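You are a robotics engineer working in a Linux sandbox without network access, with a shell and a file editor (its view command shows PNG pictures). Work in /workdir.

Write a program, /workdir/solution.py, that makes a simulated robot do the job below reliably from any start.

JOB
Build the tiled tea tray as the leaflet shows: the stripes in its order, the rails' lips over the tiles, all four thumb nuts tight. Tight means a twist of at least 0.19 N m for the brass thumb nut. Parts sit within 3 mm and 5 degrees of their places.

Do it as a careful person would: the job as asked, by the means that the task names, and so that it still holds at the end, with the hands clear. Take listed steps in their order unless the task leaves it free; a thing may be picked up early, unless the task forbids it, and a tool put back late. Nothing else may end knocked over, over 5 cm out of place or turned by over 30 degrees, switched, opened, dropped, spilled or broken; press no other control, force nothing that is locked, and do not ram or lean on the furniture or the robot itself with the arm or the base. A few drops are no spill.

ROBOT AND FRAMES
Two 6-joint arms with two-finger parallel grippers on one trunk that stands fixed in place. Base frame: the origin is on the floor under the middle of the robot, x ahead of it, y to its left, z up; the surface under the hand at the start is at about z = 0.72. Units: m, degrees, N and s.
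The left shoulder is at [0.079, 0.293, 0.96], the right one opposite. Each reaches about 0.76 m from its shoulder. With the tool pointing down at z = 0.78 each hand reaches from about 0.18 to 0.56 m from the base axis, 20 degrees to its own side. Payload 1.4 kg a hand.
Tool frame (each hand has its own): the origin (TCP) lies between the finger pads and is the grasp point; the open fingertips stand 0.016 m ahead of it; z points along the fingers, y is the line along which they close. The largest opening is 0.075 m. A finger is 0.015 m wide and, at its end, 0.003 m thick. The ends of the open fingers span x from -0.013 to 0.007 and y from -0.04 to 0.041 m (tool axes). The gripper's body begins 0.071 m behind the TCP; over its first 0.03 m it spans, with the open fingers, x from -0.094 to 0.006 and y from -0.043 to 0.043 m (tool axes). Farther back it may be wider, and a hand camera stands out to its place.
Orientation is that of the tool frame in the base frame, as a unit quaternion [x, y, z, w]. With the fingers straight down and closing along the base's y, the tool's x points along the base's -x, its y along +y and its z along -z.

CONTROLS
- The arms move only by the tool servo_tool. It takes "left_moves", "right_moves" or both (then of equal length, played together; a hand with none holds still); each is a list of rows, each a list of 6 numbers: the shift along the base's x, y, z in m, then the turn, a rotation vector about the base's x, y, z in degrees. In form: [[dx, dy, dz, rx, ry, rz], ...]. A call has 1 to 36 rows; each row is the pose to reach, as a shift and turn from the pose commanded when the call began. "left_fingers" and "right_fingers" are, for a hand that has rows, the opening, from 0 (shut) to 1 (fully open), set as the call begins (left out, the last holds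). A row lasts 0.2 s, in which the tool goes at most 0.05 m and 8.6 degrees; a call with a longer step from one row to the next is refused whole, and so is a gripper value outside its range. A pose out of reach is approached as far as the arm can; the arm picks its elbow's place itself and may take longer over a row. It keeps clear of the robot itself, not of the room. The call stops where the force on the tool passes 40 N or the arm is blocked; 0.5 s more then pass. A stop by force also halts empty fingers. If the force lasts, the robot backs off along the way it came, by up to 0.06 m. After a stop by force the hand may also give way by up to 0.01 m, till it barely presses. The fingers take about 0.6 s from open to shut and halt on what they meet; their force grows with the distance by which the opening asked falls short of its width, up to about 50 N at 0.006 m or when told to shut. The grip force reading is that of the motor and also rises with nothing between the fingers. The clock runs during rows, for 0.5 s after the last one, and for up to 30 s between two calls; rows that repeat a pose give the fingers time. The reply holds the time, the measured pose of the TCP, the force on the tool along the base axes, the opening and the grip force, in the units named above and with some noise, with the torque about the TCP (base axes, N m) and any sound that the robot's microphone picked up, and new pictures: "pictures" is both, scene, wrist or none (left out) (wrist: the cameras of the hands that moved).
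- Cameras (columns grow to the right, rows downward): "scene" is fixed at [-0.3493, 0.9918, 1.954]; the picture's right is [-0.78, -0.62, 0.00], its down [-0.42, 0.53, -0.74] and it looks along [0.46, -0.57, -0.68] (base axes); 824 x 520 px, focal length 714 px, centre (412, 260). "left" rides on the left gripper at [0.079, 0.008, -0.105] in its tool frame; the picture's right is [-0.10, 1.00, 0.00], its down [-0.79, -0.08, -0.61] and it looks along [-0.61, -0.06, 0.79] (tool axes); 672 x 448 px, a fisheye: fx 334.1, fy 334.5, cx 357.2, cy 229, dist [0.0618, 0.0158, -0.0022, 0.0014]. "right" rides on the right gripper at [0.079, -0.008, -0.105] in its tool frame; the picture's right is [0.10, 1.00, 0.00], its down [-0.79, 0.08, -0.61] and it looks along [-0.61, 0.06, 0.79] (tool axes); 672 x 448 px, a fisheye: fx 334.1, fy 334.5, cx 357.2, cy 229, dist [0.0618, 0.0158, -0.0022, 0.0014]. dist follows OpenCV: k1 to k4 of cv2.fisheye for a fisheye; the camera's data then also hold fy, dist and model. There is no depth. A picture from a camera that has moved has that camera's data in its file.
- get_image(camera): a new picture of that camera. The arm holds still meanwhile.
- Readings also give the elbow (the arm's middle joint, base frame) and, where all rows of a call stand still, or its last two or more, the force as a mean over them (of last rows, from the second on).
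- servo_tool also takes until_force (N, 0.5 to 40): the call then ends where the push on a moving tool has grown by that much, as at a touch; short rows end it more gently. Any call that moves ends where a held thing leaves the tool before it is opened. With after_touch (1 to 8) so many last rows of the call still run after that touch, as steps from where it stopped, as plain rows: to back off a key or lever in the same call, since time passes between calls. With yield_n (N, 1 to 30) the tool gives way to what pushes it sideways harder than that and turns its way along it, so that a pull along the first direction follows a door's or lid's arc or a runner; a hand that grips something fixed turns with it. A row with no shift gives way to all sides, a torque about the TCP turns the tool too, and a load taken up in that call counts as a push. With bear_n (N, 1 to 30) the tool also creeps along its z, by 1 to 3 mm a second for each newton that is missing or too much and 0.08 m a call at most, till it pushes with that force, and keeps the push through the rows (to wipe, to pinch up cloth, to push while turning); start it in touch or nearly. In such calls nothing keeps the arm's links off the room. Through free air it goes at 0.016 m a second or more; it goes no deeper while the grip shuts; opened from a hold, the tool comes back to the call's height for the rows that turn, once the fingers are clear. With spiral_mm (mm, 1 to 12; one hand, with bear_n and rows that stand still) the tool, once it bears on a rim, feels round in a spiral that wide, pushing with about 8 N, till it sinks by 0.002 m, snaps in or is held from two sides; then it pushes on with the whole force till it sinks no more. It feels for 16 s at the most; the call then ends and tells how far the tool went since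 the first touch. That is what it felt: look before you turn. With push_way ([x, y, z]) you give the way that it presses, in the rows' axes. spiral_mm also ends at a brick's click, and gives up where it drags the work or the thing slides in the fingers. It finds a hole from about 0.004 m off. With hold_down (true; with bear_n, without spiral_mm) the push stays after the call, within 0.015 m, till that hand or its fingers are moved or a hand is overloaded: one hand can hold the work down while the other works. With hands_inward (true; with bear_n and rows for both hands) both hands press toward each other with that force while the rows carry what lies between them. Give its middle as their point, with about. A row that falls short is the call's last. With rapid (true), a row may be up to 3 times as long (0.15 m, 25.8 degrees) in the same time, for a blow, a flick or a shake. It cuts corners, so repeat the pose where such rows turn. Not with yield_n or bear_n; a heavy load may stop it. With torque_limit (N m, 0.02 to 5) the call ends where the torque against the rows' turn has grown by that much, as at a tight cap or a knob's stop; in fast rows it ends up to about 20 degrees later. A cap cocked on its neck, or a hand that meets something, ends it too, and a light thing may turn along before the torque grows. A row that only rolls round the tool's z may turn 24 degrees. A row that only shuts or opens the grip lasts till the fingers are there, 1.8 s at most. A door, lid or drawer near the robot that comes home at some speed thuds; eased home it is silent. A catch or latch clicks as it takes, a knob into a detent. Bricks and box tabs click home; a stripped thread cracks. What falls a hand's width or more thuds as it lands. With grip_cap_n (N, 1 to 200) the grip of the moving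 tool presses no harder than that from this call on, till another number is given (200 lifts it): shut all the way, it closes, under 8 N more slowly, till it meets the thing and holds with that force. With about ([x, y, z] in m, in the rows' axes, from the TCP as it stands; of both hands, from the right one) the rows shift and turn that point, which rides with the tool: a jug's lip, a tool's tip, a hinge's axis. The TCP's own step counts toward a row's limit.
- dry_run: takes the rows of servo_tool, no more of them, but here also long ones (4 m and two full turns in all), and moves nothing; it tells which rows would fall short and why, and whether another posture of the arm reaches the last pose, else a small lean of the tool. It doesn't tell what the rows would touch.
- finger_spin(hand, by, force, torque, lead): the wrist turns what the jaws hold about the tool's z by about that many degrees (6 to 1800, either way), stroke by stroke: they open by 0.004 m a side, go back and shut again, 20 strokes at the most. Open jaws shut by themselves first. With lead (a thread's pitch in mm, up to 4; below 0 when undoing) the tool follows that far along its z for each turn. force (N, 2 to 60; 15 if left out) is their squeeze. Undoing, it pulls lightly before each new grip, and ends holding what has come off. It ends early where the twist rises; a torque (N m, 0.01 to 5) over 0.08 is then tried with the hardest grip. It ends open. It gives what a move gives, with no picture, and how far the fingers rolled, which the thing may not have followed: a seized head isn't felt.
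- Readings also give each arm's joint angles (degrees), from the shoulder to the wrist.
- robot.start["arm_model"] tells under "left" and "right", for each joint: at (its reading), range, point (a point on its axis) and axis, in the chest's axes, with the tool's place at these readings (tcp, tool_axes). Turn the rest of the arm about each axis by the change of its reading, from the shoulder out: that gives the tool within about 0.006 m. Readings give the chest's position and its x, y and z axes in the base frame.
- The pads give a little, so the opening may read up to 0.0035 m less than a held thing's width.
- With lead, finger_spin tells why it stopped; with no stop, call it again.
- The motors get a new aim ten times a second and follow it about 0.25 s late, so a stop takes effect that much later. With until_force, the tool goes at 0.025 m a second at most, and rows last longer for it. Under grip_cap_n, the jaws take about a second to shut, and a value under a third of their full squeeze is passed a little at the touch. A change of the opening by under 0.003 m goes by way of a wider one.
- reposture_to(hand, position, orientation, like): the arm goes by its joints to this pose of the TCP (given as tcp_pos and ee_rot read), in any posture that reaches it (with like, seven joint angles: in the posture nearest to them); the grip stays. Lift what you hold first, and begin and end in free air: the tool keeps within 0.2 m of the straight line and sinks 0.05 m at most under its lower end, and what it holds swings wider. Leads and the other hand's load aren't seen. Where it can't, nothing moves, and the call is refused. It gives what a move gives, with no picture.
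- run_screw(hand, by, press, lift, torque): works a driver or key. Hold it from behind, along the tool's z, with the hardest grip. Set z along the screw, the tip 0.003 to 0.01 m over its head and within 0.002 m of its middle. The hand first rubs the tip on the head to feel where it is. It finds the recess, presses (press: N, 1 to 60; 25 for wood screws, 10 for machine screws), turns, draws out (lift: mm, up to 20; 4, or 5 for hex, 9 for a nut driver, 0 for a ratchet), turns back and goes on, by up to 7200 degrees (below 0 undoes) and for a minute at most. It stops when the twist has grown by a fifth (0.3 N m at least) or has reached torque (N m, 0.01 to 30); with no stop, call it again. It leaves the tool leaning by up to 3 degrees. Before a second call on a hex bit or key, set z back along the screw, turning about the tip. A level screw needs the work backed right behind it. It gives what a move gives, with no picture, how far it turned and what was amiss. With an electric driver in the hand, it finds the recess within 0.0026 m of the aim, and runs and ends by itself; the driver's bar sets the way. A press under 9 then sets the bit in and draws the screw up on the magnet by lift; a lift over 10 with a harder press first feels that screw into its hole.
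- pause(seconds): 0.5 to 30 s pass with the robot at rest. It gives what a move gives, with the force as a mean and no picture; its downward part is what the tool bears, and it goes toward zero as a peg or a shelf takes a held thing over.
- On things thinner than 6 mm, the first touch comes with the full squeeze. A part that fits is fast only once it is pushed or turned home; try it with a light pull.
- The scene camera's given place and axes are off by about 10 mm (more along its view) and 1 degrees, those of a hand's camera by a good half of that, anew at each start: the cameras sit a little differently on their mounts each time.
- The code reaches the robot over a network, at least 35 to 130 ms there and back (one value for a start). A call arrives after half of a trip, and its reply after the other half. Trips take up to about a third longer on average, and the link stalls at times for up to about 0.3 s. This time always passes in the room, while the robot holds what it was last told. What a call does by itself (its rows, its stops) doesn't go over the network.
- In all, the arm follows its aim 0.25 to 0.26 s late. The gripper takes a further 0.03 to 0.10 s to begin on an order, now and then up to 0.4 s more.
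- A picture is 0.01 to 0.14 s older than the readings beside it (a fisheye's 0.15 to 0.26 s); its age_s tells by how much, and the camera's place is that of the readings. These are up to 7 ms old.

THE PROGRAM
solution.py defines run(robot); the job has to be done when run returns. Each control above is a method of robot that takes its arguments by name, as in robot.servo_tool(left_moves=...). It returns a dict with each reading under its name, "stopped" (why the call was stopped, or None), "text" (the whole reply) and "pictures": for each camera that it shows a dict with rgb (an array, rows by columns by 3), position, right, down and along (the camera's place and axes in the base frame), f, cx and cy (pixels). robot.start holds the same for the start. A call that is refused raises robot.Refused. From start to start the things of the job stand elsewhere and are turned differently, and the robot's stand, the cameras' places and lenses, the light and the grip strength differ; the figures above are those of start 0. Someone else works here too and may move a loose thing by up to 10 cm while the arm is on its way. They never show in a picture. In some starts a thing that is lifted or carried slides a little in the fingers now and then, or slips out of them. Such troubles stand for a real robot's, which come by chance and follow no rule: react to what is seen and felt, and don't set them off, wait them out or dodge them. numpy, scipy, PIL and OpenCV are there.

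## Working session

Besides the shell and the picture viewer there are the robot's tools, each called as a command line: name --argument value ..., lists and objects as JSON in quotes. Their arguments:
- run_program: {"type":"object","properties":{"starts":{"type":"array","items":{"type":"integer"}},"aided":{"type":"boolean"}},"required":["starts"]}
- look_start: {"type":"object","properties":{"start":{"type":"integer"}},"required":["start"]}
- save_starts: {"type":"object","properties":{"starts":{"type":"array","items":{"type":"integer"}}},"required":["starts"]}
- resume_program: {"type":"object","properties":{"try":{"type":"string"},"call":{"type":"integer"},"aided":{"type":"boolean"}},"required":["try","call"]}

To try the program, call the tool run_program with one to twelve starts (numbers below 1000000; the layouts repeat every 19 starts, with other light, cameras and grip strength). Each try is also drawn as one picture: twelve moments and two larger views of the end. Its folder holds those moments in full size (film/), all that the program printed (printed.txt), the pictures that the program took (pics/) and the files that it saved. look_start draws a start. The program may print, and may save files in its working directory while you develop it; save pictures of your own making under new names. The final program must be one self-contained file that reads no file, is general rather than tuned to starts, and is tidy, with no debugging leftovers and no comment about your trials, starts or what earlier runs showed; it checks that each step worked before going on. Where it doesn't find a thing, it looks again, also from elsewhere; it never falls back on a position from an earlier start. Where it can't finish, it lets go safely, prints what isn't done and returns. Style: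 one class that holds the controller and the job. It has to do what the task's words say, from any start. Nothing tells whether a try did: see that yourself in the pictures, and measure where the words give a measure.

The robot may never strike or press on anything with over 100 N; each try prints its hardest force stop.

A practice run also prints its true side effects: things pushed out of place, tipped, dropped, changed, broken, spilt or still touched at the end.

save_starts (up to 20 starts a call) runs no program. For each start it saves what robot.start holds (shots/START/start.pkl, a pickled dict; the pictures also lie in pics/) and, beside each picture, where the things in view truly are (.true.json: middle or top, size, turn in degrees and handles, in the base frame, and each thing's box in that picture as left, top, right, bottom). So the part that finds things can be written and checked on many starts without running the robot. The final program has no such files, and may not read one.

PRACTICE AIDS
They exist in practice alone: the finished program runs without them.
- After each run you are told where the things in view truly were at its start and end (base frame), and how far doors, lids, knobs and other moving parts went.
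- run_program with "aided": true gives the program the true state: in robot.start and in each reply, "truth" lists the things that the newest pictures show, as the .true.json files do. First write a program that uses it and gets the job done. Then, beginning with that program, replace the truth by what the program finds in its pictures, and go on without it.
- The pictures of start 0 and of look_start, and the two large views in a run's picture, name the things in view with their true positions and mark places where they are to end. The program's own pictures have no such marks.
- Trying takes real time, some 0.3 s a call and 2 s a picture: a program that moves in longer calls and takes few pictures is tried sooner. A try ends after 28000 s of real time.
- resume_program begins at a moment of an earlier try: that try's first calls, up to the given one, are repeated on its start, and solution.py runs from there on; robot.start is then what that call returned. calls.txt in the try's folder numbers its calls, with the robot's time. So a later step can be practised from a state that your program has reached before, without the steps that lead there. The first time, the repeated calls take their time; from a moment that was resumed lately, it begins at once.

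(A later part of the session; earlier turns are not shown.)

```bash
cd /workdir; ls; ls src w; wc -l src/*
```

```text
pics
runs
shots
solution.py
src
start0
w
src:
a_geometry.py
b_kit.py
c_vision.py
d_arm.py
e_search.py
f_controller.py

w:
V.pkl
V2.pkl
V3.pkl
a.png
b.png
ba.py
ba2.py
ba3.py
cal.py
cal2.py
col.py
fing.pkl
fing.py
fing2.py
fit0.py
geo.py
kin.py
layouts.txt
lib.py
m0.png
m1.png
m2.png
mont.py
ov.py
reach.py
reg.pkl
show.py
t1.py
t2.py
t3.py
t4.py
t5.py
t6.py
t7.py
   83 src/a_geometry.py
   84 src/b_kit.py
  328 src/c_vision.py
  101 src/d_arm.py
  231 src/e_search.py
  227 src/f_controller.py
 1054 total
```

```bash
cd /workdir; cat src/a_geometry.py src/b_kit.py
```

```text
"""Builds the tiled tea tray: twelve tiles, two rails, two handle bars and four thumb nuts.

Parts are found and measured by fitting their outlines to the hand cameras' pictures.  The
arms' readings are corrected by a model that is fitted to pictures of the board at the start,
and again locally at every look.  Lengths are in m, angles in rad.
"""
from types import SimpleNamespace as Record

import cv2
import numpy as np

MM, DEG = 0.001, np.pi / 180
TABLE = 0.72
SIDES = ('left', 'right')
UP = np.array([0.0, 0.0, 1.0])


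# ---------------------------------------------------------------- poses (4 x 4 matrices)

def rigid(shift=(0, 0, 0), turn=(0, 0, 0)):
    pose = np.eye(4)
    pose[:3, :3] = cv2.Rodrigues(np.array(turn, float))[0]
    pose[:3, 3] = shift
    return pose


def flat_pose(x, y, z, yaw):
    return rigid((x, y, z), (0, 0, yaw))


def inverse(pose):
    out = np.eye(4)
    out[:3, :3] = pose[:3, :3].T
    out[:3, 3] = -pose[:3, :3].T @ pose[:3, 3]
    return out


def apply(pose, points):
    return np.asarray(points) @ pose[:3, :3].T + pose[:3, 3]


def nudged(pose, step, pivot=None):
    """The pose shifted by step[:3] and turned by step[3:] about the pivot (its own origin)."""
    pivot = pose[:3, 3] if pivot is None else pivot
    motion = rigid(turn=step[3:])
    motion[:3, 3] = pivot + step[:3] - motion[:3, :3] @ pivot
    return motion @ pose


def difference(goal, pose):
    """The step with which nudged() takes the pose to the goal."""
    turn = cv2.Rodrigues(goal[:3, :3] @ pose[:3, :3].T)[0].ravel()
    return np.r_[goal[:3, 3] - pose[:3, 3], turn]


def yaw_of(pose):
    return np.arctan2(pose[1, 0], pose[0, 0])


def wrap(angle, period=2 * np.pi):
    return (angle + period / 2) % period - period / 2


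def norm(vectors):
    return np.linalg.norm(vectors, axis=-1)


def unit(vectors):
    return vectors / np.maximum(norm(vectors), 1e-12)[..., None]


def frame(axes, origin):
    """A pose from three roughly orthogonal axes."""
    u, _, vt = np.linalg.svd(np.array(axes, float).T)
    pose = rigid(origin)
    pose[:3, :3] = u @ vt
    return pose


def quaternion_pose(position, quaternion):
    vector, w = np.array(quaternion[:3], float), quaternion[3]
    return rigid(position, unit(vector) * 2 * np.arctan2(norm(vector), w))


# ---------------------------------------------------------------- the kit
# A part's frame has its origin in the middle of its underside, x along its length and z up.
# Colours are log brightness, pink against green and blue against yellow, relative to the table's wood.

COLOURS = {'walnut': (-0.72, 0.18, 0.03), 'mat': (-0.62, -0.24, 0.11),
           'brass': (-0.35, -0.44, -0.80), 'white': (0.33, 0.04, 0.17),
           'beige': (0.05, 0.02, -0.06), 'grey': (-0.12, 0.06, 0.27),
           'black': (-1.25, 0.06, 0.21)}
WIDTHS = {'white': 0.030, 'beige': 0.030, 'grey': 0.016, 'black': 0.016}
STRIPES = ('white', 'grey', 'white', 'black', 'beige', 'black',
           'white', 'grey', 'beige', 'grey', 'white', 'black')  # the leaflet's, left to right
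TILE_LENGTH, TILE_HEIGHT = 0.140, 0.010
POCKET, FLOOR, FRAME_TOP = (0.282, 0.142), 0.008, 0.011
STUD_U, STUD_V, STUD_TOP, STUD_RADIUS = 0.153, 0.0825, 0.052, 0.0025
STUDS = [(u * STUD_U, v * STUD_V) for u in (-1, 1) for v in (-1, 1)]
RAIL_HEIGHT, BAR_HEIGHT, HOLE_RADIUS = 0.014, 0.010, 0.0035
NUT_RADIUS, NUT_HEIGHT = 0.011, 0.009
MAT_HEIGHT = 0.008


def polygon(corners, z, drop, colour, group=0):
    """Samples along a face's outline, given anticlockwise, with a wall of that drop below it.

    A row is: point (3), outward normal (3), drop, colour (3), group.  Sides along x are in
    the given group, sides along y in the next."""
    corners, rows = np.array(corners, float), []
    for a, b, wall in zip(corners, np.roll(corners, -1, 0), np.broadcast_to(drop, len(corners))):
        length, way = norm(b - a), unit(b - a)
        if length > 0.008:
            for s in np.linspace(0.0025, length - 0.0025, int(max(5, length / 0.008))):
                rows.append([*(a + s * way), z, way[1], -way[0], 0, wall, *COLOURS[colour],
                             group + (abs(way[1]) > 0.7)])
    return np.array(rows)


def rectangle(half_x, half_y, y=0.0):
    return [(-half_x, y - half_y), (half_x, y - half_y), (half_x, y + half_y), (-half_x, y + half_y)]


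def circle(x, y, z, radius, drop, colour, group, count=10):
    """Samples on a rim, as polygon() gives them; a negative radius makes it a hole."""
    return np.array([[x + radius * np.cos(a), y + radius * np.sin(a), z, np.cos(a), np.sin(a), 0,
                      drop, *COLOURS[colour], group] for a in np.arange(count) * 2 * np.pi / count])


def box(half_x, half_y, low, high, x=0.0, y=0.0):
    return [(x - half_x, y - half_y, low), (x + half_x, y + half_y, high)]


def make_part(kind, colour=None, pose=None):
    """A part of the kit, with its outline (for seeing) and its boxes (for hiding and touching)."""
    if kind == 'tile':
        size = (TILE_LENGTH, WIDTHS[colour], TILE_HEIGHT)
        outline = [polygon(rectangle(size[0] / 2, size[1] / 2), size[2], size[2], colour)]
        boxes = [box(size[0] / 2, size[1] / 2, 0, size[2])]
    elif kind == 'rail':
        size, end, lip, side = (0.330, 0.023, RAIL_HEIGHT), 0.165, 0.141, 0.0115
        corners = [(-end, -side), (end, -side), (end, side), (lip, side), (lip, side + 0.005),
                   (-lip, side + 0.005), (-lip, side), (-end, side)]
        drops = np.where(np.arange(8) == 4, 0.006, RAIL_HEIGHT)
        outline = [polygon(corners, RAIL_HEIGHT, drops, 'walnut')]
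        outline += [circle(x, 0, RAIL_HEIGHT, -HOLE_RADIUS, 0, 'walnut', 2) for x in (-STUD_U, STUD_U)]
        boxes = [box(end, side, 0, RAIL_HEIGHT), box(lip, 0.0025, 0.008, RAIL_HEIGHT, y=side + 0.0025)]
    elif kind == 'bar':
        size = (0.188, 0.023, BAR_HEIGHT)
        outline = [polygon(rectangle(0.094, 0.0115), BAR_HEIGHT, BAR_HEIGHT, 'walnut')]
        outline += [circle(x, 0, BAR_HEIGHT, -HOLE_RADIUS, 0, 'walnut', 2) for x in (-STUD_V, STUD_V)]
        boxes = [box(0.094, 0.0115, 0, BAR_HEIGHT), box(0.045, 0.004, 0.033, 0.041)]
        boxes += [box(0.004, 0.004, BAR_HEIGHT, 0.041, x=x) for x in (-0.042, 0.042)]
    elif kind == 'nut':
        size = (2 * NUT_RADIUS, 2 * NUT_RADIUS, NUT_HEIGHT)
        outline = [circle(0, 0, NUT_HEIGHT, NUT_RADIUS, NUT_HEIGHT, 'brass', 0, 24),
                   circle(0, 0, NUT_HEIGHT, -STUD_RADIUS, 0, 'brass', 1, 8)]
        boxes = [box(0.7 * NUT_RADIUS, 0.7 * NUT_RADIUS, 0, NUT_HEIGHT)]
    else:
        size = (0.330, 0.188, FRAME_TOP)
        outline = [polygon(rectangle(0.165, 0.094), FRAME_TOP, FRAME_TOP, 'walnut'),
                   polygon(rectangle(0.035, 0.010, y=-0.055), FLOOR + 0.0002, 0, 'white', 2)]
        boxes = [box(0.165, 0.094, 0, FLOOR)]
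        boxes += [box(STUD_RADIUS, STUD_RADIUS, FLOOR, STUD_TOP, x, y) for x, y in STUDS]
    return Record(kind=kind, colour=colour, size=np.array(size), outline=np.vstack(outline),
                  boxes=np.array(boxes), pose=pose, seat=None)
```

```bash
cd /workdir; cat src/c_vision.py
```

```text
# ---------------------------------------------------------------- pictures

FINGER_Z = np.array([-68, -50, -40, -30, -20, -10, -5, 0, 4, 8, 12, 16]) * MM
FINGER_THICKNESS = np.array([31, 23.7, 19.6, 15.45, 11.25, 7.25, 6.5, 5.6, 4.9, 4.2, 3.5, 2.7]) * MM
FINGER_BACK = -np.array([80, 65, 56.5, 47.4, 38.6, 29.7, 25.1, 20.7, 16.9, 12.2, 7.7, 3.2]) * MM
FINGER_FRONT, TIP = 0.006, 0.016
CONTRAST = np.array([[0.3, 0.4, 0.3], [1.6, -1.6, 0.0], [0.0, -1.2, 1.2]], np.float32)


def camera_pose(picture):
    return frame([picture['right'], picture['down'], picture['along']], picture['position'])


def make_view(picture, pose, wood):
    """A picture with its lens, its camera's pose and the colour that the table has in it."""
    image = cv2.GaussianBlur(np.asarray(picture['rgb']), (0, 0), 0.6)
    return Record(image=image, wood=np.asarray(wood, np.float32), pose=pose,
                  focal=np.array([picture['f'], picture.get('fy', picture['f'])]),
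                  centre=np.array([picture['cx'], picture['cy']]), dist=picture.get('dist'),
                  clear=np.ones(image.shape[:2], np.uint8))


def to_pixels(view, local):
    """Pixels of points given in the camera's frame."""
    if view.dist is None:
        return local[..., :2] / np.maximum(local[..., 2:], 1e-3) * view.focal + view.centre
    radius = np.maximum(np.hypot(local[..., 0], local[..., 1]), 1e-9)
    angle, k = np.minimum(np.arctan2(radius, local[..., 2]), 1.6), view.dist
    square = angle * angle
    bent = angle * (1 + square * (k[0] + square * (k[1] + square * (k[2] + square * k[3]))))
    return local[..., :2] * (bent / radius)[..., None] * view.focal + view.centre


def project(view, points):
    return to_pixels(view, (points - view.pose[:3, 3]) @ view.pose[:3, :3])


def sample(image, pixels, nearest=False):
    """The image's values at any array of pixels; zero outside of it."""
    grid = pixels.astype(np.float32).reshape(len(pixels), -1, 2)
    values = cv2.remap(image, grid, None, cv2.INTER_NEAREST if nearest else cv2.INTER_LINEAR)
    return values.reshape(pixels.shape[:-1] + image.shape[2:])


def balanced(view, rgb):
    """Colours scaled so that the table's wood is 1 in each channel."""
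    return (rgb.astype(np.float32) + 4) / view.wood


def log_colour(rgb):
    logs = np.log(np.maximum(rgb, 0.01))
    return logs @ np.array([[0, 1, 0], [1, -1.7, 0.7], [0, -1, 1]], np.float32).T


def likeness(colour, wanted, spread=(0.7, 0.07, 0.2)):
    """From 0 to 1: how like the wanted log colour these are, in light or in shadow."""
    scaled = (colour - np.asarray(wanted, np.float32)) / np.asarray(spread, np.float32)
    return np.exp(-0.5 * (scaled * scaled).sum(-1))


def mask_hand(view, tool, gap):
    """Marks the pixels that the hand's own fingers and body cover."""
    front = np.full_like(FINGER_Z, FINGER_FRONT)
    hulls = [[(x, y, z) for x in (-0.09, FINGER_FRONT) for y in np.linspace(-0.05, 0.05, 9)
              for z in (-0.066, -0.11)]]
    for side in (-1, 1):
        hulls.append(np.vstack([np.c_[x, side * (gap / 2 + y), FINGER_Z] for x, y in
                                ((front, 0 * front), (FINGER_BACK, 0 * front), (front, FINGER_THICKNESS))]))
    covered = np.zeros_like(view.clear)
    for hull in hulls:
        pixels = np.round(project(view, apply(tool, hull))).astype(np.int32)
        cv2.fillConvexPoly(covered, cv2.convexHull(pixels), 1)
    covered[[0, -1]] = covered[:, [0, -1]] = 1
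    view.clear = 1 - cv2.dilate(covered, np.ones((7, 7), np.uint8))


def hidden(points, eye, parts):
    """Which of the points lie behind a part's box, as seen from the eye."""
    frames = np.array([inverse(part.pose) for part in parts for _ in part.boxes])
    boxes = np.concatenate([part.boxes for part in parts])
    start = points @ frames[:, :3, :3].transpose(0, 2, 1) + frames[:, None, :3, 3]
    ray = (frames[:, :3, :3] @ eye + frames[:, :3, 3])[:, None] - start + 1e-9
    low, high = (boxes[:, :1] + 3e-4 - start) / ray, (boxes[:, 1:] - 3e-4 - start) / ray
    enter, leave = np.minimum(low, high).max(-1), np.maximum(low, high).min(-1)
    return ((leave > np.maximum(enter, 0)) & (enter < 1)).any(0)


def visible_outline(view, part, others):
    """The samples of a part's edges that the view shows, in the base frame."""
    rows, eye = part.outline, apply(inverse(part.pose), view.pose[:3, 3])
    top, out, drop = rows[:, :3], rows[:, 3:6], rows[:, 6:7]
    along = np.cross(UP, out)
    across = eye - top - ((eye - top) * along).sum(1)[:, None] * along
    wall = np.maximum(view.focal[0] * drop[:, 0] * (unit(across) * out).sum(1) / norm(eye - top), 0)
    thin, wide = wall < 3, wall >= 3
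    points = [top - 0.4 * drop * UP * (thin & (wall > 0))[:, None], (top - drop * UP)[wide]]
    tangents, inward = [along, along[wide]], [-out, np.tile(UP, (wide.sum(), 1))]
    noise = [np.where(thin, 0.4 + 0.3 * wall, 0.5), np.full(wide.sum(), 0.9)]
    colours, groups = [rows[:, 7:10], rows[wide, 7:10]], [rows[:, 10], np.full(wide.sum(), -1)]
    if part.kind == 'board':
        for stud in STUDS:
            sight = np.r_[eye[:2] - stud, 0]
            if norm(sight) > 0.3 * (eye[2] - STUD_TOP):
                side = np.repeat([[1], [-1]], 7, 0) * unit(np.cross(UP, sight))
                heights = np.tile(np.linspace(FRAME_TOP + 0.004, STUD_TOP - 0.004, 7), 2)
                points.append(np.r_[stud, 0] + heights[:, None] * UP + STUD_RADIUS * side)
                tangents.append(np.tile(UP, (14, 1)))
                inward.append(-side)
                noise.append(np.full(14, 0.5))
                colours.append(np.tile(COLOURS['brass'], (14, 1)))
                groups.append(np.full(14, 4))
    points, turn = apply(part.pose, np.vstack(points)), part.pose[:3, :3].T
    keep = sample(view.clear, project(view, points), True) > 0
    if keep.any():
        keep[keep] = ~hidden(points[keep], view.pose[:3, 3], [part, *others])
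    return Record(points=points[keep], tangents=np.vstack(tangents)[keep] @ turn,
                  inward=np.vstack(inward)[keep] @ turn, noise=np.concatenate(noise)[keep],
                  colours=np.vstack(colours)[keep], groups=np.concatenate(groups)[keep])


def find_edges(view, edge, reach):
    """Looks across each sample, by so many pixels, and notes the strongest steps of colour."""
    offsets = np.vstack([np.zeros(3), np.eye(3) * 1e-4])[:, None]
    pixels, *shifted = project(view, edge.points + offsets)
    slopes = np.stack([(other - pixels) / 1e-4 for other in shifted], -1)
    along = unit(np.einsum('nij,nj->ni', slopes, edge.tangents))
    across = np.c_[-along[:, 1], along[:, 0]]
    slope = np.einsum('ni,nij->nj', across, slopes)
    outward = -np.sign((slope * edge.inward).sum(1))[:, None]
    across, edge.slope = across * outward, slope * outward
    steps = np.arange(-reach - 2.5, reach + 2.6, 0.5)
    line = pixels[:, None] + steps[:, None] * across[:, None]
    profile = sum(balanced(view, sample(view.image, line + k * along[:, None])) for k in (-1.5, 0, 1.5)) / 3
    jump = norm((profile[:, 4:] - profile[:, :-4]) @ CONTRAST.T)
    before, here, after = jump[:, 2:-4], jump[:, 3:-3], jump[:, 4:-2]
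    contrast = here / (profile[:, :-10].mean(-1) / 2 + profile[:, 10:].mean(-1) / 2 + 0.15)
    spread = np.where(edge.colours[:, None, 2:] < -0.5, (1.0, 0.3, 0.45), (1.0, 0.09, 0.3))
    own = likeness(log_colour(profile[:, :-10]), edge.colours[:, None], spread)
    strength = (here >= before) * (here > after) * contrast ** 2 / (contrast ** 2 + 0.012)
    strength *= (0.35 + 0.65 * own) * sample(view.clear, line[:, 5:-5], True)
    place = steps[5:-5] + 0.25 * (after - before) / np.maximum(2 * here - before - after, 1e-9)
    best = np.argsort(-strength, 1)[:, :2 + int(reach) // 3]
    edge.peaks, edge.strength = np.take_along_axis(place, best, 1), np.take_along_axis(strength, best, 1)
    return edge


def measure(view, part, others, reach):
    edge = visible_outline(view, part, others)
    return find_edges(view, edge, reach) if len(edge.points) else None


def response(edge, pivot):
    """How far, in pixels, each sample moves across its edge for a step of nudged()."""
    return np.c_[edge.slope, np.cross(edge.points - pivot, edge.slope)]


def agreement(edge, width, shift=0.0):
    """For each sample: the weight of the best step near it, and where that step lies."""
    weight = edge.strength * np.exp(-0.5 * ((edge.peaks - shift) / width) ** 2)
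    best = weight.argmax(1)[:, None]
    return np.take_along_axis(weight, best, 1)[:, 0], np.take_along_axis(edge.peaks, best, 1)[:, 0]


def best_guess(score, size, count=300, rounds=5):
    """Maximises score(guesses, round) over a vector with a standard normal prior, by sampling."""
    random = np.random.default_rng(0)
    guesses = random.normal(size=(3 * count, size)) * random.uniform(0.2, 1.3, (3 * count, 1))
    for index in range(rounds):
        best = guesses[np.argsort(-score(guesses, index))[:12]]
        jitter = random.normal(size=(count, size)) * (random.random((count, size)) < 0.7)
        guesses = np.vstack([best, best[random.integers(12, size=count)] + jitter * 0.5 * 0.55 ** index])
    return best[0]


def search_step(edges, pivot, freedom, reach):
    """The step, within the freedom (columns of standard deviations), that best meets the edges."""
    moves = np.vstack([response(edge, pivot) for edge in edges]) @ freedom
    grid = np.arange(-reach - 2, reach + 2.1, 0.5)
    rows = np.arange(len(moves)) * len(grid)

    def score(guesses, index):
        width = max(1.0, 0.2 * reach * 0.7 ** index)
        table = np.vstack([(edge.strength[:, :, None] * np.exp(
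            -0.5 * ((edge.peaks[:, :, None] - grid) / width) ** 2)).max(1) for edge in edges])
        cells = np.clip((guesses @ moves.T - grid[0]) * 2 + 0.5, 0, len(grid) - 1).astype(int)
        return table.ravel()[cells + rows].sum(1) - 0.4 * (guesses ** 2).sum(1)

    return freedom @ best_guess(score, freedom.shape[1])


def polish(views, parts, free, others=(), widths=(1.6, 1.1, 0.9)):
    """Moves the free views and parts, each given as (thing, freedom, pivot), till the outlines
    lie on the edges.  Returns the information matrix of the fit."""
    starts = np.cumsum([0] + [freedom.shape[1] for _, freedom, _ in free])
    origins, total = [thing.pose for thing, _, _ in free], np.zeros(starts[-1])
    for width in widths:
        information, pull = np.eye(len(total)), -total
        for view in views:
            for part in parts:
                edge = measure(view, part, [p for p in (*parts, *others) if p is not part], 3)
                if edge is None:
                    continue
                weight, offset = agreement(edge, width)
                weight = weight / (edge.noise ** 2 * 2)
                rows = np.zeros((len(weight), len(total)))
                for (thing, freedom, pivot), start in zip(free, starts):
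                    if thing is view or thing is part:
                        sign = -1 if thing is view else 1
                        rows[:, start:start + freedom.shape[1]] = sign * response(edge, pivot) @ freedom
                information += rows.T @ (rows * weight[:, None])
                pull += rows.T @ (weight * offset)
        total = total + np.linalg.solve(information, pull)
        for (thing, freedom, pivot), origin, start in zip(free, origins, starts):
            thing.pose = nudged(origin, freedom @ total[start:start + freedom.shape[1]], pivot)
    return information


def freedom_of(*deviations, axes=np.eye(3)):
    """Columns for the shifts (mm) and turns (degrees) that are not zero, along the given axes."""
    scaled = np.kron(np.eye(2), axes[:3, :3]) * np.array(deviations) * np.repeat([MM, DEG], 3)
    return scaled[:, np.array(deviations) > 0]


def support(views, part, others=(), width=1.3):
    """How well each group of a part's edges is seen where it is expected: {group: (share, count)}."""
    edges = [edge for edge in (measure(view, part, others, 3) for view in views) if edge]
    if not edges:
        return {}
    weight = np.concatenate([agreement(edge, width * edge.noise[:, None] / 0.45)[0] for edge in edges])
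    groups = np.concatenate([edge.groups for edge in edges])
    return {int(g): (weight[groups == g].mean(), int((groups == g).sum())) for g in np.unique(groups) if g >= 0}


def wood_colour(picture):
    """The table's colour in a picture: the commonest bright, warm colour."""
    rgb = np.asarray(picture['rgb'], np.float32)[::3, ::3].reshape(-1, 3) + 4
    colour = log_colour(rgb)
    warm = (np.abs(colour[:, 2] + 0.37) < 0.17) & (np.abs(colour[:, 1] + 0.07) < 0.13)
    warm &= colour[:, 0] > np.percentile(colour[warm, 0], 80) - 0.3
    return np.median(rgb[warm], 0)


def ground_grid(low, high, z, step):
    xs, ys = np.arange(low[0], high[0], step), np.arange(low[1], high[1], step)
    return np.stack(np.broadcast_arrays(xs[:, None], ys[None, :], z), -1)


def walnut_in(colour):
    return likeness(colour, COLOURS['walnut'], (0.8, 0.07, 0.28))


def lock_on_board(view, board, freedom):
    """Moves a view that may be far off, till the board lies on the walnut patch nearest to it.
    Returns the information matrix of the view's pose and how well the board's edges then show."""
    patches = (walnut_in(log_colour(balanced(view, cv2.GaussianBlur(view.image, (0, 0), 1.2)))) > 0.3).astype(np.uint8) * view.clear
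    patches = cv2.connectedComponents(cv2.morphologyEx(patches, cv2.MORPH_OPEN, np.ones((5, 5))))[1]
    inner = apply(board.pose, ground_grid((-0.15, -0.08), (0.151, 0.081), FLOOR, 0.01))
    hits = np.bincount(sample(patches.astype(np.float32), project(view, inner), True).astype(int).ravel())
    if len(hits) < 2:
        return None, 0.0
    patch = (patches == 1 + hits[1:].argmax()).astype(np.uint8)
    patch = cv2.fillConvexPoly(patch, cv2.convexHull(cv2.findNonZero(patch)), 1)
    border = (patch - cv2.erode(patch, np.ones((3, 3)))) * cv2.erode(view.clear, np.ones((13, 13)))
    inward = cv2.distanceTransform(1 - border, cv2.DIST_L2, 5) * (2.0 * patch - 1).astype(np.float32)
    origin, pivot, total = view.pose, view.pose[:3, 3].copy(), np.zeros(freedom.shape[1])
    for width in (40, 40, 30, 20, 14, 10, 7, 5, 4, 3):
        edge = measure(view, board, [], 1)
        if edge is None:
            return None, 0.0
        offset = sample(inward, project(view, edge.points))
        weight = np.isin(edge.groups, (0, 1)) / (width ** 2 + offset ** 2)
        rows = -response(edge, pivot) @ freedom
        total += np.linalg.solve(np.eye(len(total)) + rows.T @ (rows * weight[:, None]),
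                                 rows.T @ (weight * offset) - total)
        view.pose = nudged(origin, freedom @ total, pivot)
    edge, middle = measure(view, board, [], 7), board.pose[:3, 3]
    if edge is None:
        return None, 0.0
    view.pose = nudged(view.pose, -search_step([edge], middle, freedom_of(2, 2, 2, 0.7, 0.7, 0.4), 7), middle)
    freedom = freedom_of(10, 10, 10, 3, 3, 3)
    information = polish([view], [board], [(view, freedom, view.pose[:3, 3].copy())], widths=(2, 1.5, 1.1, 0.9))
    shares = [share for share, _ in support([view], board).values()]
    scale = np.linalg.inv(freedom)
    return scale.T @ information @ scale, np.mean(shares) if len(shares) > 3 else 0.0


def finger_outline(gap):
    """The edges of the open fingers that their camera sees, in the tool's frame."""
    points, tangents, inward = [], [], []
    for side in (-1, 1):
        z = np.linspace(-0.048, 0.0145, 40)
        thickness, back = np.interp(z, FINGER_Z, FINGER_THICKNESS), np.interp(z, FINGER_Z, FINGER_BACK)
        curves = [(np.c_[np.full(40, FINGER_FRONT), side * (gap / 2 + thickness), z], (0, -side, 0)),
                  (np.c_[back, side * (gap / 2 - 0.0004 + 0.0554 * (TIP - z)), z][6:], (1, 0, 0)),
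                  (np.array([(FINGER_FRONT, side * (gap / 2 + y), TIP) for y in np.linspace(0.001, 0.002, 5)]),
                   (0, 0, -1))]
        for curve, way in curves:
            points.append(curve)
            tangents.append(unit(np.gradient(curve, axis=0)))
            inward.append(np.tile(way, (len(curve), 1)))
    points = np.vstack(points)
    return Record(points=points, tangents=np.vstack(tangents), inward=np.vstack(inward),
                  colours=np.tile((-1.7, 0.04, 0.2), (len(points), 1)))


def fit_mount(view, gap):
    """The camera's true pose in the tool's frame.  The view is a mean of pictures with open
    fingers, and its pose the nominal mount."""
    edge, nominal = finger_outline(gap), view.pose
    shade = cv2.GaussianBlur(np.clip(np.log(balanced(view, view.image)[..., 0]), -1.7, -0.7), (0, 0), 2)
    inside, outside = (edge.points + d * edge.inward for d in (0.0015, -0.0025))
    shifts = np.eye(3) * 0.008

    def score(guesses, _):
        moved = (guesses @ shifts)[:, None]
        step = sample(shade, project(view, outside - moved)) - sample(shade, project(view, inside - moved))
        return step.sum(1) - 0.5 * (guesses ** 2).sum(1)

    freedom = freedom_of(10, 10, 10, 0.5, 0.5, 0.5)
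    total = np.r_[best_guess(score, 3, 400, 6) @ shifts / 0.010, 0, 0, 0]
    for width in (4, 3, 2, 1.5, 1, 1):
        view.pose = nudged(nominal, freedom @ total)
        weight, offset = agreement(find_edges(view, edge, 2 * width + 1), width)
        rows = -response(edge, view.pose[:3, 3]) @ freedom
        total += np.linalg.solve(np.eye(6) + rows.T @ (rows * weight[:, None]), rows.T @ (weight * offset) - total)
    return nudged(nominal, freedom @ total), weight.mean()
```

```bash
cd /workdir; cat src/d_arm.py src/e_search.py
```

```text
# ---------------------------------------------------------------- the arms
# Joints: azimuth, shoulder, elbow, wrist pitch, wrist lean and roll.  All of this takes stacks.

DOWN = np.diag([-1.0, 1.0, -1.0, 1.0])
SHOULDER_OUT, UPPER_ARM, FOREARM, ELBOW_STRAIGHT = 0.020, 0.264, 0.2522, 13.75 * DEG
WRIST, HAND, TCP_ASIDE = 0.0739, 0.1665, 0.0442
JOINT_LOW = np.array([-120, -20, 27, -60, -60, -113]) * DEG
JOINT_HIGH = np.array([120, 105, 155, 82, 60, 113]) * DEG
# Spread of an arm's errors: joint offsets, wrist sag, pose of its foot, pose of its tool.
ARM_ERRORS = np.r_[np.full(6, 3.5 * DEG), 0.5 * DEG, 0.3 * DEG, np.full(3, 0.01), np.full(3, 0.6 * DEG),
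                   np.full(3, 0.002), np.full(3, 0.4 * DEG)]


def about(axis, angle):
    angle = np.asarray(angle, float)
    pose = np.tile(np.eye(4), angle.shape + (1, 1))
    i, j = (axis + 1) % 3, (axis + 2) % 3
    pose[..., i, i] = pose[..., j, j] = np.cos(angle)
    pose[..., j, i], pose[..., i, j] = np.sin(angle), -np.sin(angle)
    return pose


def tool_pose(position, yaw=0.0, tilt=0.0, lean=0.0):
    """Fingers down; tilt points them away from the camera, lean to one side."""
    return rigid(position) @ about(2, yaw) @ about(0, lean) @ about(1, -tilt) @ DOWN


def forward(joints):
    """The tool's pose in the frame of the arm's foot."""
    azimuth, shoulder, elbow, pitch, lean, roll = np.moveaxis(joints, -1, 0)
    return (about(2, azimuth) @ rigid((SHOULDER_OUT, 0, 0)) @ about(1, shoulder) @ rigid((0, 0, UPPER_ARM))
            @ about(1, elbow - ELBOW_STRAIGHT) @ rigid((0, 0, FOREARM)) @ about(1, pitch + ELBOW_STRAIGHT - np.pi)
            @ rigid((0, 0, -WRIST)) @ about(0, lean) @ about(2, roll) @ rigid((-TCP_ASIDE, 0, -HAND)) @ DOWN)


def backward(pose):
    """The joints for a tool pose.  Out of reach, the elbow goes on past straight."""
    wrist = pose[..., :3, 3] - TCP_ASIDE * pose[..., :3, 0] - HAND * pose[..., :3, 2]
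    azimuth = np.arctan2(wrist[..., 1], wrist[..., 0])
    turn = about(2, -azimuth) @ pose @ DOWN
    slant = np.arctan2(turn[..., 0, 2], turn[..., 2, 2])
    out = norm(wrist[..., :2]) + WRIST * np.sin(slant) - SHOULDER_OUT
    up = wrist[..., 2] + WRIST * np.cos(slant)
    cosine = (out ** 2 + up ** 2 - UPPER_ARM ** 2 - FOREARM ** 2) / (2 * UPPER_ARM * FOREARM)
    bend = np.arccos(np.clip(cosine, -1, 1)) - 3 * np.maximum(cosine - 1, 0)
    shoulder = np.arctan2(out, up) - np.arctan2(FOREARM * np.sin(bend), UPPER_ARM + FOREARM * np.cos(bend))
    elbow = bend + ELBOW_STRAIGHT
    return np.stack([azimuth, shoulder, elbow, slant + np.pi - shoulder - elbow,
                     -np.arcsin(np.clip(turn[..., 1, 2], -1, 1)), np.arctan2(turn[..., 1, 0], turn[..., 1, 1])], -1)


def joint_offsets(errors, joints):
    offsets = np.zeros_like(joints) + errors[:6]
    offsets[..., 3] += errors[6] * np.sin(np.pi - joints[..., 1:4].sum(-1))
    offsets[..., 4] -= errors[7] * np.sin(joints[..., 4])
    return offsets


def true_tool(foot, errors, read):
    """Where the tool truly is when it reads like that."""
    joints = backward(inverse(foot) @ read)
    return (foot @ rigid(errors[8:11], errors[11:14]) @ forward(joints + joint_offsets(errors, joints))
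            @ rigid(errors[14:17], errors[17:20]))


def joints_for(foot, errors, tool):
    """The joints, as read and as they truly are, that put the tool there."""
    joints = backward(inverse(foot @ rigid(errors[8:11], errors[11:14])) @ tool
                      @ inverse(rigid(errors[14:17], errors[17:20])))
    return joints - joint_offsets(errors, joints), joints


def joint_room(joints):
    """The least distance of any joint from its limit; negative beyond it."""
    return np.minimum(joints - JOINT_LOW, JOINT_HIGH - joints).min(-1)


def path_between(start, goal, pace):
    """Poses for the rows of a move, in the foot's frame.  The wrist swings round the foot, so that
    the way stays within reach, and a level load stays level."""
    def numbers(pose):
        wrist = pose[:3, 3] - TCP_ASIDE * pose[:3, 0] - HAND * pose[:3, 2]
        azimuth = np.arctan2(wrist[1], wrist[0])
        turn = about(2, -azimuth) @ pose @ DOWN
        return np.array([azimuth, norm(wrist[:2]), pose[2, 3], np.arctan2(-turn[0, 1], turn[1, 1]),
                         np.arctan2(turn[2, 0], turn[2, 2]), np.arcsin(turn[2, 1])])

    def pose_at(share):
        azimuth, radius, height, yaw, tilt, lean = first + share * (last - first)
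        pose = tool_pose((0, 0, 0), azimuth + yaw, tilt, lean)
        pose[:3, 3] = radius * about(2, azimuth)[:3, 0] + TCP_ASIDE * pose[:3, 0] + HAND * pose[:3, 2]
        pose[2, 3] = height
        return forward(np.clip(backward(pose), JOINT_LOW - (0, 0, 8 * DEG, 0, 0, 4 * DEG), JOINT_HIGH + 4 * DEG))

    first, last = numbers(start), numbers(goal)
    rough = [pose_at(share) for share in np.linspace(0, 1, 7)]
    steps = [difference(b, a) for a, b in zip(rough, rough[1:])]
    count = int(np.ceil(6 * max(max(norm(s[:3]) / 0.044, norm(s[3:]) / (7.5 * DEG), 1e-6) for s in steps) / pace))
    return [pose_at((index + 1) / count) for index in range(count)]


# ---------------------------------------------------------------- finding things on the table

PLAN_STEP = 0.002


def plan_view(views, origin, half, z=TABLE + 0.014, step=PLAN_STEP):
    """The log colours of a level square round the origin's pose, blended from the views."""
    grid = apply(flat_pose(*origin[:2, 3], z, yaw_of(origin)), ground_grid(-np.array(half), half, 0.0, step))
    total, weights = np.zeros(grid.shape, np.float32), np.zeros(grid.shape[:2], np.float32)
    for view in views:
        pixels, sight = project(view, grid), view.pose[:3, 3] - grid
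        weight = sample(view.clear, pixels, True) * (sight[..., 2] / (sight * sight).sum(-1)) ** 4
        total += weight[..., None] * log_colour(balanced(view, sample(view.image, pixels)))
        weights += weight
    return Record(colour=total / np.maximum(weights, 1e-9)[..., None], seen=weights > 0, grid=grid)


def turned(plan, image, angle):
    """The image turned so that the direction at that angle runs along its rows; also a function
    from a place in it to the point on the table."""
    rows, columns = image.shape[:2]
    c, s = np.cos(angle), np.sin(angle)
    size = np.array([abs(c) * rows + abs(s) * columns, abs(s) * rows + abs(c) * columns]).astype(int)
    matrix = np.array([[s, c], [c, -s]])
    matrix = np.c_[matrix, np.array([columns, rows]) / 2 - matrix @ size / 2]
    image = cv2.warpAffine(image, matrix, tuple(size.tolist()), flags=cv2.INTER_LINEAR | cv2.WARP_INVERSE_MAP)
    corner = plan.grid[0, 0]
    axes = np.array([plan.grid[0, 1] - corner, plan.grid[1, 0] - corner])
    return image, lambda row, column: corner + matrix @ (column, row, 1) @ axes


def peaks_of(score, floor, count):
    rows, columns = np.nonzero((score > floor) & (score >= cv2.dilate(score, np.ones((7, 7)))))
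    order = np.argsort(-score[rows, columns])[:count]
    return list(zip(rows[order], columns[order]))


def find_board(views, origin, half):
    """The board's rough pose, its front toward the robot, or None."""
    step = 0.006
    plan = plan_view(views, origin, half, TABLE + FRAME_TOP, step)
    walnut = np.minimum(1.5 * walnut_in(plan.colour), 1) * plan.seen
    wood = likeness(plan.colour, (0, 0, 0), (0.6, 0.06, 0.12)) * plan.seen
    best, pose = 0.4, None
    for angle in np.arange(0, np.pi, 4 * DEG):
        image, place = turned(plan, np.dstack([walnut, 0.3 * wood - walnut]).astype(np.float32), angle)
        inner, outer = cv2.blur(image, (55, 31)), cv2.blur(image[..., 1], (63, 39))
        score = inner[..., 0] + (outer * 63 * 39 - inner[..., 1] * 55 * 31) / (63 * 39 - 55 * 31)
        if score.max() > best:
            best, middle = score.max(), place(*np.unravel_index(score.argmax(), score.shape))
            pose = flat_pose(*middle[:2], TABLE, angle + yaw_of(origin))
    if pose is not None and pose[:2, 1] @ pose[:2, 3] < 0:
        pose = pose @ about(2, np.pi)
    return pose


def find_mats(plan):
    """The green mats, as things with a pose and a box."""
    green = (likeness(plan.colour, COLOURS['mat'], (0.6, 0.07, 0.12)) > 0.3).astype(np.uint8) * plan.seen
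    green = cv2.morphologyEx(green, cv2.MORPH_OPEN, np.ones((2, 2)))
    count, labels = cv2.connectedComponents(cv2.dilate(green, np.ones((19, 19))))
    mats = []
    for label in range(1, count):
        points = plan.grid[(labels == label) & (green > 0)][:, :2]
        if len(points) * PLAN_STEP ** 2 > 0.01:
            middle, size, angle = cv2.minAreaRect(points.astype(np.float32))
            mats.append(Record(kind='mat', pose=flat_pose(*middle, TABLE, angle * DEG),
                               boxes=np.array([box(size[0] / 2, size[1] / 2, 0, MAT_HEIGHT)])))
    return mats


def find_strips(plan, shapes):
    """Guesses, best first, at where strips of the given (length, width) lie: (score, shape,
    x, y, yaw, colour).  A strip needs a step of colour along both sides and at both ends."""
    scale = np.float32([1, 4, 2.5])
    image = plan.colour * scale
    heading = np.arctan2(*(plan.grid[1, 0] - plan.grid[0, 0])[1::-1])
    guesses = []
    for angle in np.arange(0, np.pi, 3 * DEG):
        colour, place = turned(plan, image, angle)
        streaks, bands = cv2.blur(colour, (31, 1))[:, ::2], cv2.blur(colour, (2, 5))[:, ::2]
        sides = ((np.roll(streaks, 1, 0) - np.roll(streaks, -1, 0)) ** 2) @ np.ones(3, np.float32)
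        ends = ((np.roll(bands, 1, 1) - np.roll(bands, -1, 1)) ** 2) @ np.ones(3, np.float32)
        sides, ends = (np.log(0.05 + g / (g + 0.02)) for g in (sides, ends))
        for length, width in shapes:
            end, piece = round(length / 4 / PLAN_STEP), round((length / 2 - 0.035) / 2 / PLAN_STEP)
            low, high = int(width / 2 / PLAN_STEP), round(width / PLAN_STEP) - int(width / 2 / PLAN_STEP)
            loose = cv2.dilate(sides, np.ones((3, 1))) if length > 0.15 else sides
            pair = np.roll(loose, low, 0) + np.roll(loose, -high, 0)
            score = sum(np.roll(part, way * shift, 1) for part, shift in ((pair, piece), (ends, end)) for way in (-1, 1))
            for row, column in peaks_of(score + np.roll(pair, 0, 1), -5.0, 25):
                inside = streaks[row - 1:row + 2, max(column - piece, 0):column + piece + 1]
                guesses.append((score[row, column] + pair[row, column], (length, width), *place(row, 2 * column)[:2],
                                heading + angle, np.median(inside.reshape(-1, 3), 0) / scale))
    return sorted(guesses, key=lambda guess: -guess[0])


def find_discs(plan):
    """Places, best first, where a brass patch of a nut's size lies."""
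    brass = likeness(plan.colour, COLOURS['brass'], (0.9, 0.3, 0.45)) * np.clip(-plan.colour[..., 2] / 0.4, 0, 1)
    brass = (brass * plan.seen).astype(np.float32)
    score = cv2.GaussianBlur(brass, (0, 0), 3) - cv2.GaussianBlur(brass, (0, 0), 9)
    return [plan.grid[row, column, :2] for row, column in peaks_of(score, 0.12, 14)]


def ground_height(points, things):
    """The height of what lies under each point: the table, or a thing's broad top."""
    heights = np.full(len(points), TABLE)
    for thing in things:
        local, (low, high) = apply(inverse(thing.pose), points), thing.boxes[0]
        over = ((local[:, :2] > low[:2]) & (local[:, :2] < high[:2])).all(1)
        local[:, 2] = high[2]
        heights = np.where(over, np.maximum(heights, apply(thing.pose, local)[:, 2]), heights)
    return heights


def resting_pose(part, x, y, yaw, things):
    """How the part lies there: on the two places that carry it, on both sides of its middle."""
    pose = flat_pose(x, y, TABLE, yaw)
    if part.kind == 'nut':
        return flat_pose(x, y, ground_height(pose[None, :3, 3], things)[0], yaw)
    along = np.linspace(-0.49, 0.49, 40) * part.size[0]
    heights = np.max([ground_height(apply(pose, np.c_[along, np.full(40, side * part.size[1]), 0 * along]), things)
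                      for side in (-0.3, 0.3)], 0)
    slopes = (heights[20:] - heights[:20, None]) / (along[20:] - along[:20, None])
    middles = heights[20:] - slopes * along[20:]
    pair = np.unravel_index(middles.argmax(), middles.shape)
    return flat_pose(x, y, middles[pair], yaw) @ about(1, -np.arctan(slopes[pair]))


def top_colours(views, part, others):
    """Log colours of the part's top, one row for each spot and view."""
    spots = ground_grid(-0.4 * part.size, 0.41 * part.size, part.size[2], 0.006)[:, :3].reshape(-1, 3)
    spots, rows = apply(part.pose, spots), [np.zeros((0, 3))]
    for view in views:
        pixels = project(view, spots)
        shown = (sample(view.clear, pixels, True) > 0) & ~hidden(spots, view.pose[:3, 3], [part, *others])
        rows.append(log_colour(balanced(view, sample(view.image, pixels)))[shown])
    return np.vstack(rows)


def colour_name(colours, names):
    """The name that fits the colours best.  Glare only adds blue, so the yellower spots count."""
    typical = np.r_[np.median(colours[:, :2], 0), np.percentile(colours[:, 2], 25)]
    return max(names, key=lambda name: likeness(typical, COLOURS[name], (0.6, 0.09, 0.14)))


def clearness(views, part, others):
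    """From 0 to 1: how clearly the part shows in the views where it is thought to lie."""
    groups = support(views, part, others)
    if 0 not in groups or groups[0][1] < 8:
        return 0.0
    if part.kind == 'nut':
        return groups[0][0]
    ends = [share for group, (share, count) in groups.items() if group > 0 and count >= 3]
    return float(np.sqrt(groups[0][0] * np.mean(ends))) if ends else 0.0


def fit_loose(views, part, under, others, spread=4.0):
    """Fits a part that lies about where its pose says.  Returns how clearly it shows."""
    for _ in range(2):
        part.pose = resting_pose(part, *part.pose[:2, 3], yaw_of(part.pose), under)
        edges = [edge for edge in (measure(view, part, others, 9) for view in views) if edge]
        if not edges:
            return 0.0
        turn = 0 if part.kind == 'nut' else 0.07 * spread / part.size[0]
        freedom = freedom_of(spread, spread * 0.7, 1, 0, 0.3 * turn, turn, axes=part.pose)
        part.pose = nudged(part.pose, search_step(edges, part.pose[:3, 3], freedom, 9))
        spread /= 2
    freedom = freedom_of(2, 2, 1.5, 2, 1.5, 0 if part.kind == 'nut' else 1, axes=part.pose)
    polish(views, [part], [(part, freedom, part.pose[:3, 3].copy())], others, (1.5, 1.1))
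    return clearness(views, part, others)


def best_views(views, point, count=4):
    """The views that show the point best."""
    def merit(view):
        around = point + np.array([(0.04, 0, 0), (-0.04, 0, 0), (0, 0.04, 0), (0, -0.04, 0), (0, 0, 0)])
        sight = view.pose[:3, 3] - point
        return sample(view.clear, project(view, around), True).mean() ** 2 * sight[2] / (sight @ sight)

    return [view for view in sorted(views, key=merit, reverse=True)[:count] if merit(view) > 0]


def overlap(part, other):
    """The share of the part's middle line that lies within the other part."""
    line = np.linspace(-0.45, 0.45, 15)[:, None] * (part.size[0], 0, 0) + (0, 0, part.size[2] / 2)
    local = apply(inverse(other.pose) @ part.pose, line) - (0, 0, other.size[2] / 2)
    return (np.abs(local) < other.size / 2 + (0, 0.002, 0.001)).all(1).mean()


def find_parts(views, plan, wanted, known, mats):
    """Finds as many as it can of the wanted (kind, colour) pairs, apart from the known parts."""
    models = {name: make_part(*name) for name in set(wanted)}
    shapes = {tuple(model.size[:2]) for model in models.values() if model.kind != 'nut'}
    guesses = [(('nut', None), *place, 0.0) for place in find_discs(plan) if ('nut', None) in models]
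    for _, shape, x, y, yaw, colour in find_strips(plan, shapes) if shapes else ():
        names = [name for name, model in models.items() if tuple(model.size[:2]) == shape]
        like = {name: likeness(colour, COLOURS[name[1] or 'walnut'], (0.6, 0.08, 0.17)) for name in names}
        name = max(like, key=like.get)
        again = any(tuple(models[other].size[:2]) == shape and np.hypot(x - ox, y - oy) < 0.012
                    and abs(wrap(yaw - oyaw, np.pi)) < 10 * DEG for other, ox, oy, oyaw in guesses)
        if like[name] > 0.15 and not again:
            guesses.append((name, x, y, yaw))
    found = []
    for name, x, y, yaw in guesses[:30 + 4 * len(wanted)]:
        part, sure = make_part(*name), [other for merit, other in found if merit > 0.6]
        part.pose = resting_pose(part, x, y, yaw, mats)
        if any(overlap(part, other) > 0.3 for other in sure + [p for p in known if p.seat is None and p.kind != 'board']):
            continue
        near, tries = best_views(views, part.pose[:3, 3]), []
        for half_turn in (0, np.pi) if part.kind == 'rail' else (0,):
            part.pose = flat_pose(x, y, TABLE, yaw + half_turn) @ rigid((0, -0.0025 * (part.kind == 'rail'), 0))
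            tries.append((fit_loose(near, part, mats + known, known), part.pose))
        merit, part.pose = max(tries, key=lambda attempt: attempt[0])
        if merit > 0.4:
            names = [c for c in WIDTHS if WIDTHS[c] == part.size[1]] + ['mat', 'walnut'] + ['brass'] * (part.kind == 'nut')
            colour = colour_name(top_colours(near, part, known), names + ['beige'] * (part.kind != 'tile'))
            if part.kind == 'tile' and colour in WIDTHS:
                found.append((merit, make_part('tile', colour, part.pose)))
            elif part.kind != 'tile' and colour == ('brass' if part.kind == 'nut' else 'walnut'):
                found.append((merit, part))
    chosen, wanted = [], list(wanted)
    for merit, part in sorted(found, key=lambda entry: -entry[0] - 0.5 * (entry[1].kind == 'rail')):
        if (part.kind, part.colour) in wanted and all(overlap(part, other) < 0.3 for other in chosen + known):
            wanted.remove((part.kind, part.colour))
            part.merit = merit
            chosen.append(part)
    return chosen
```

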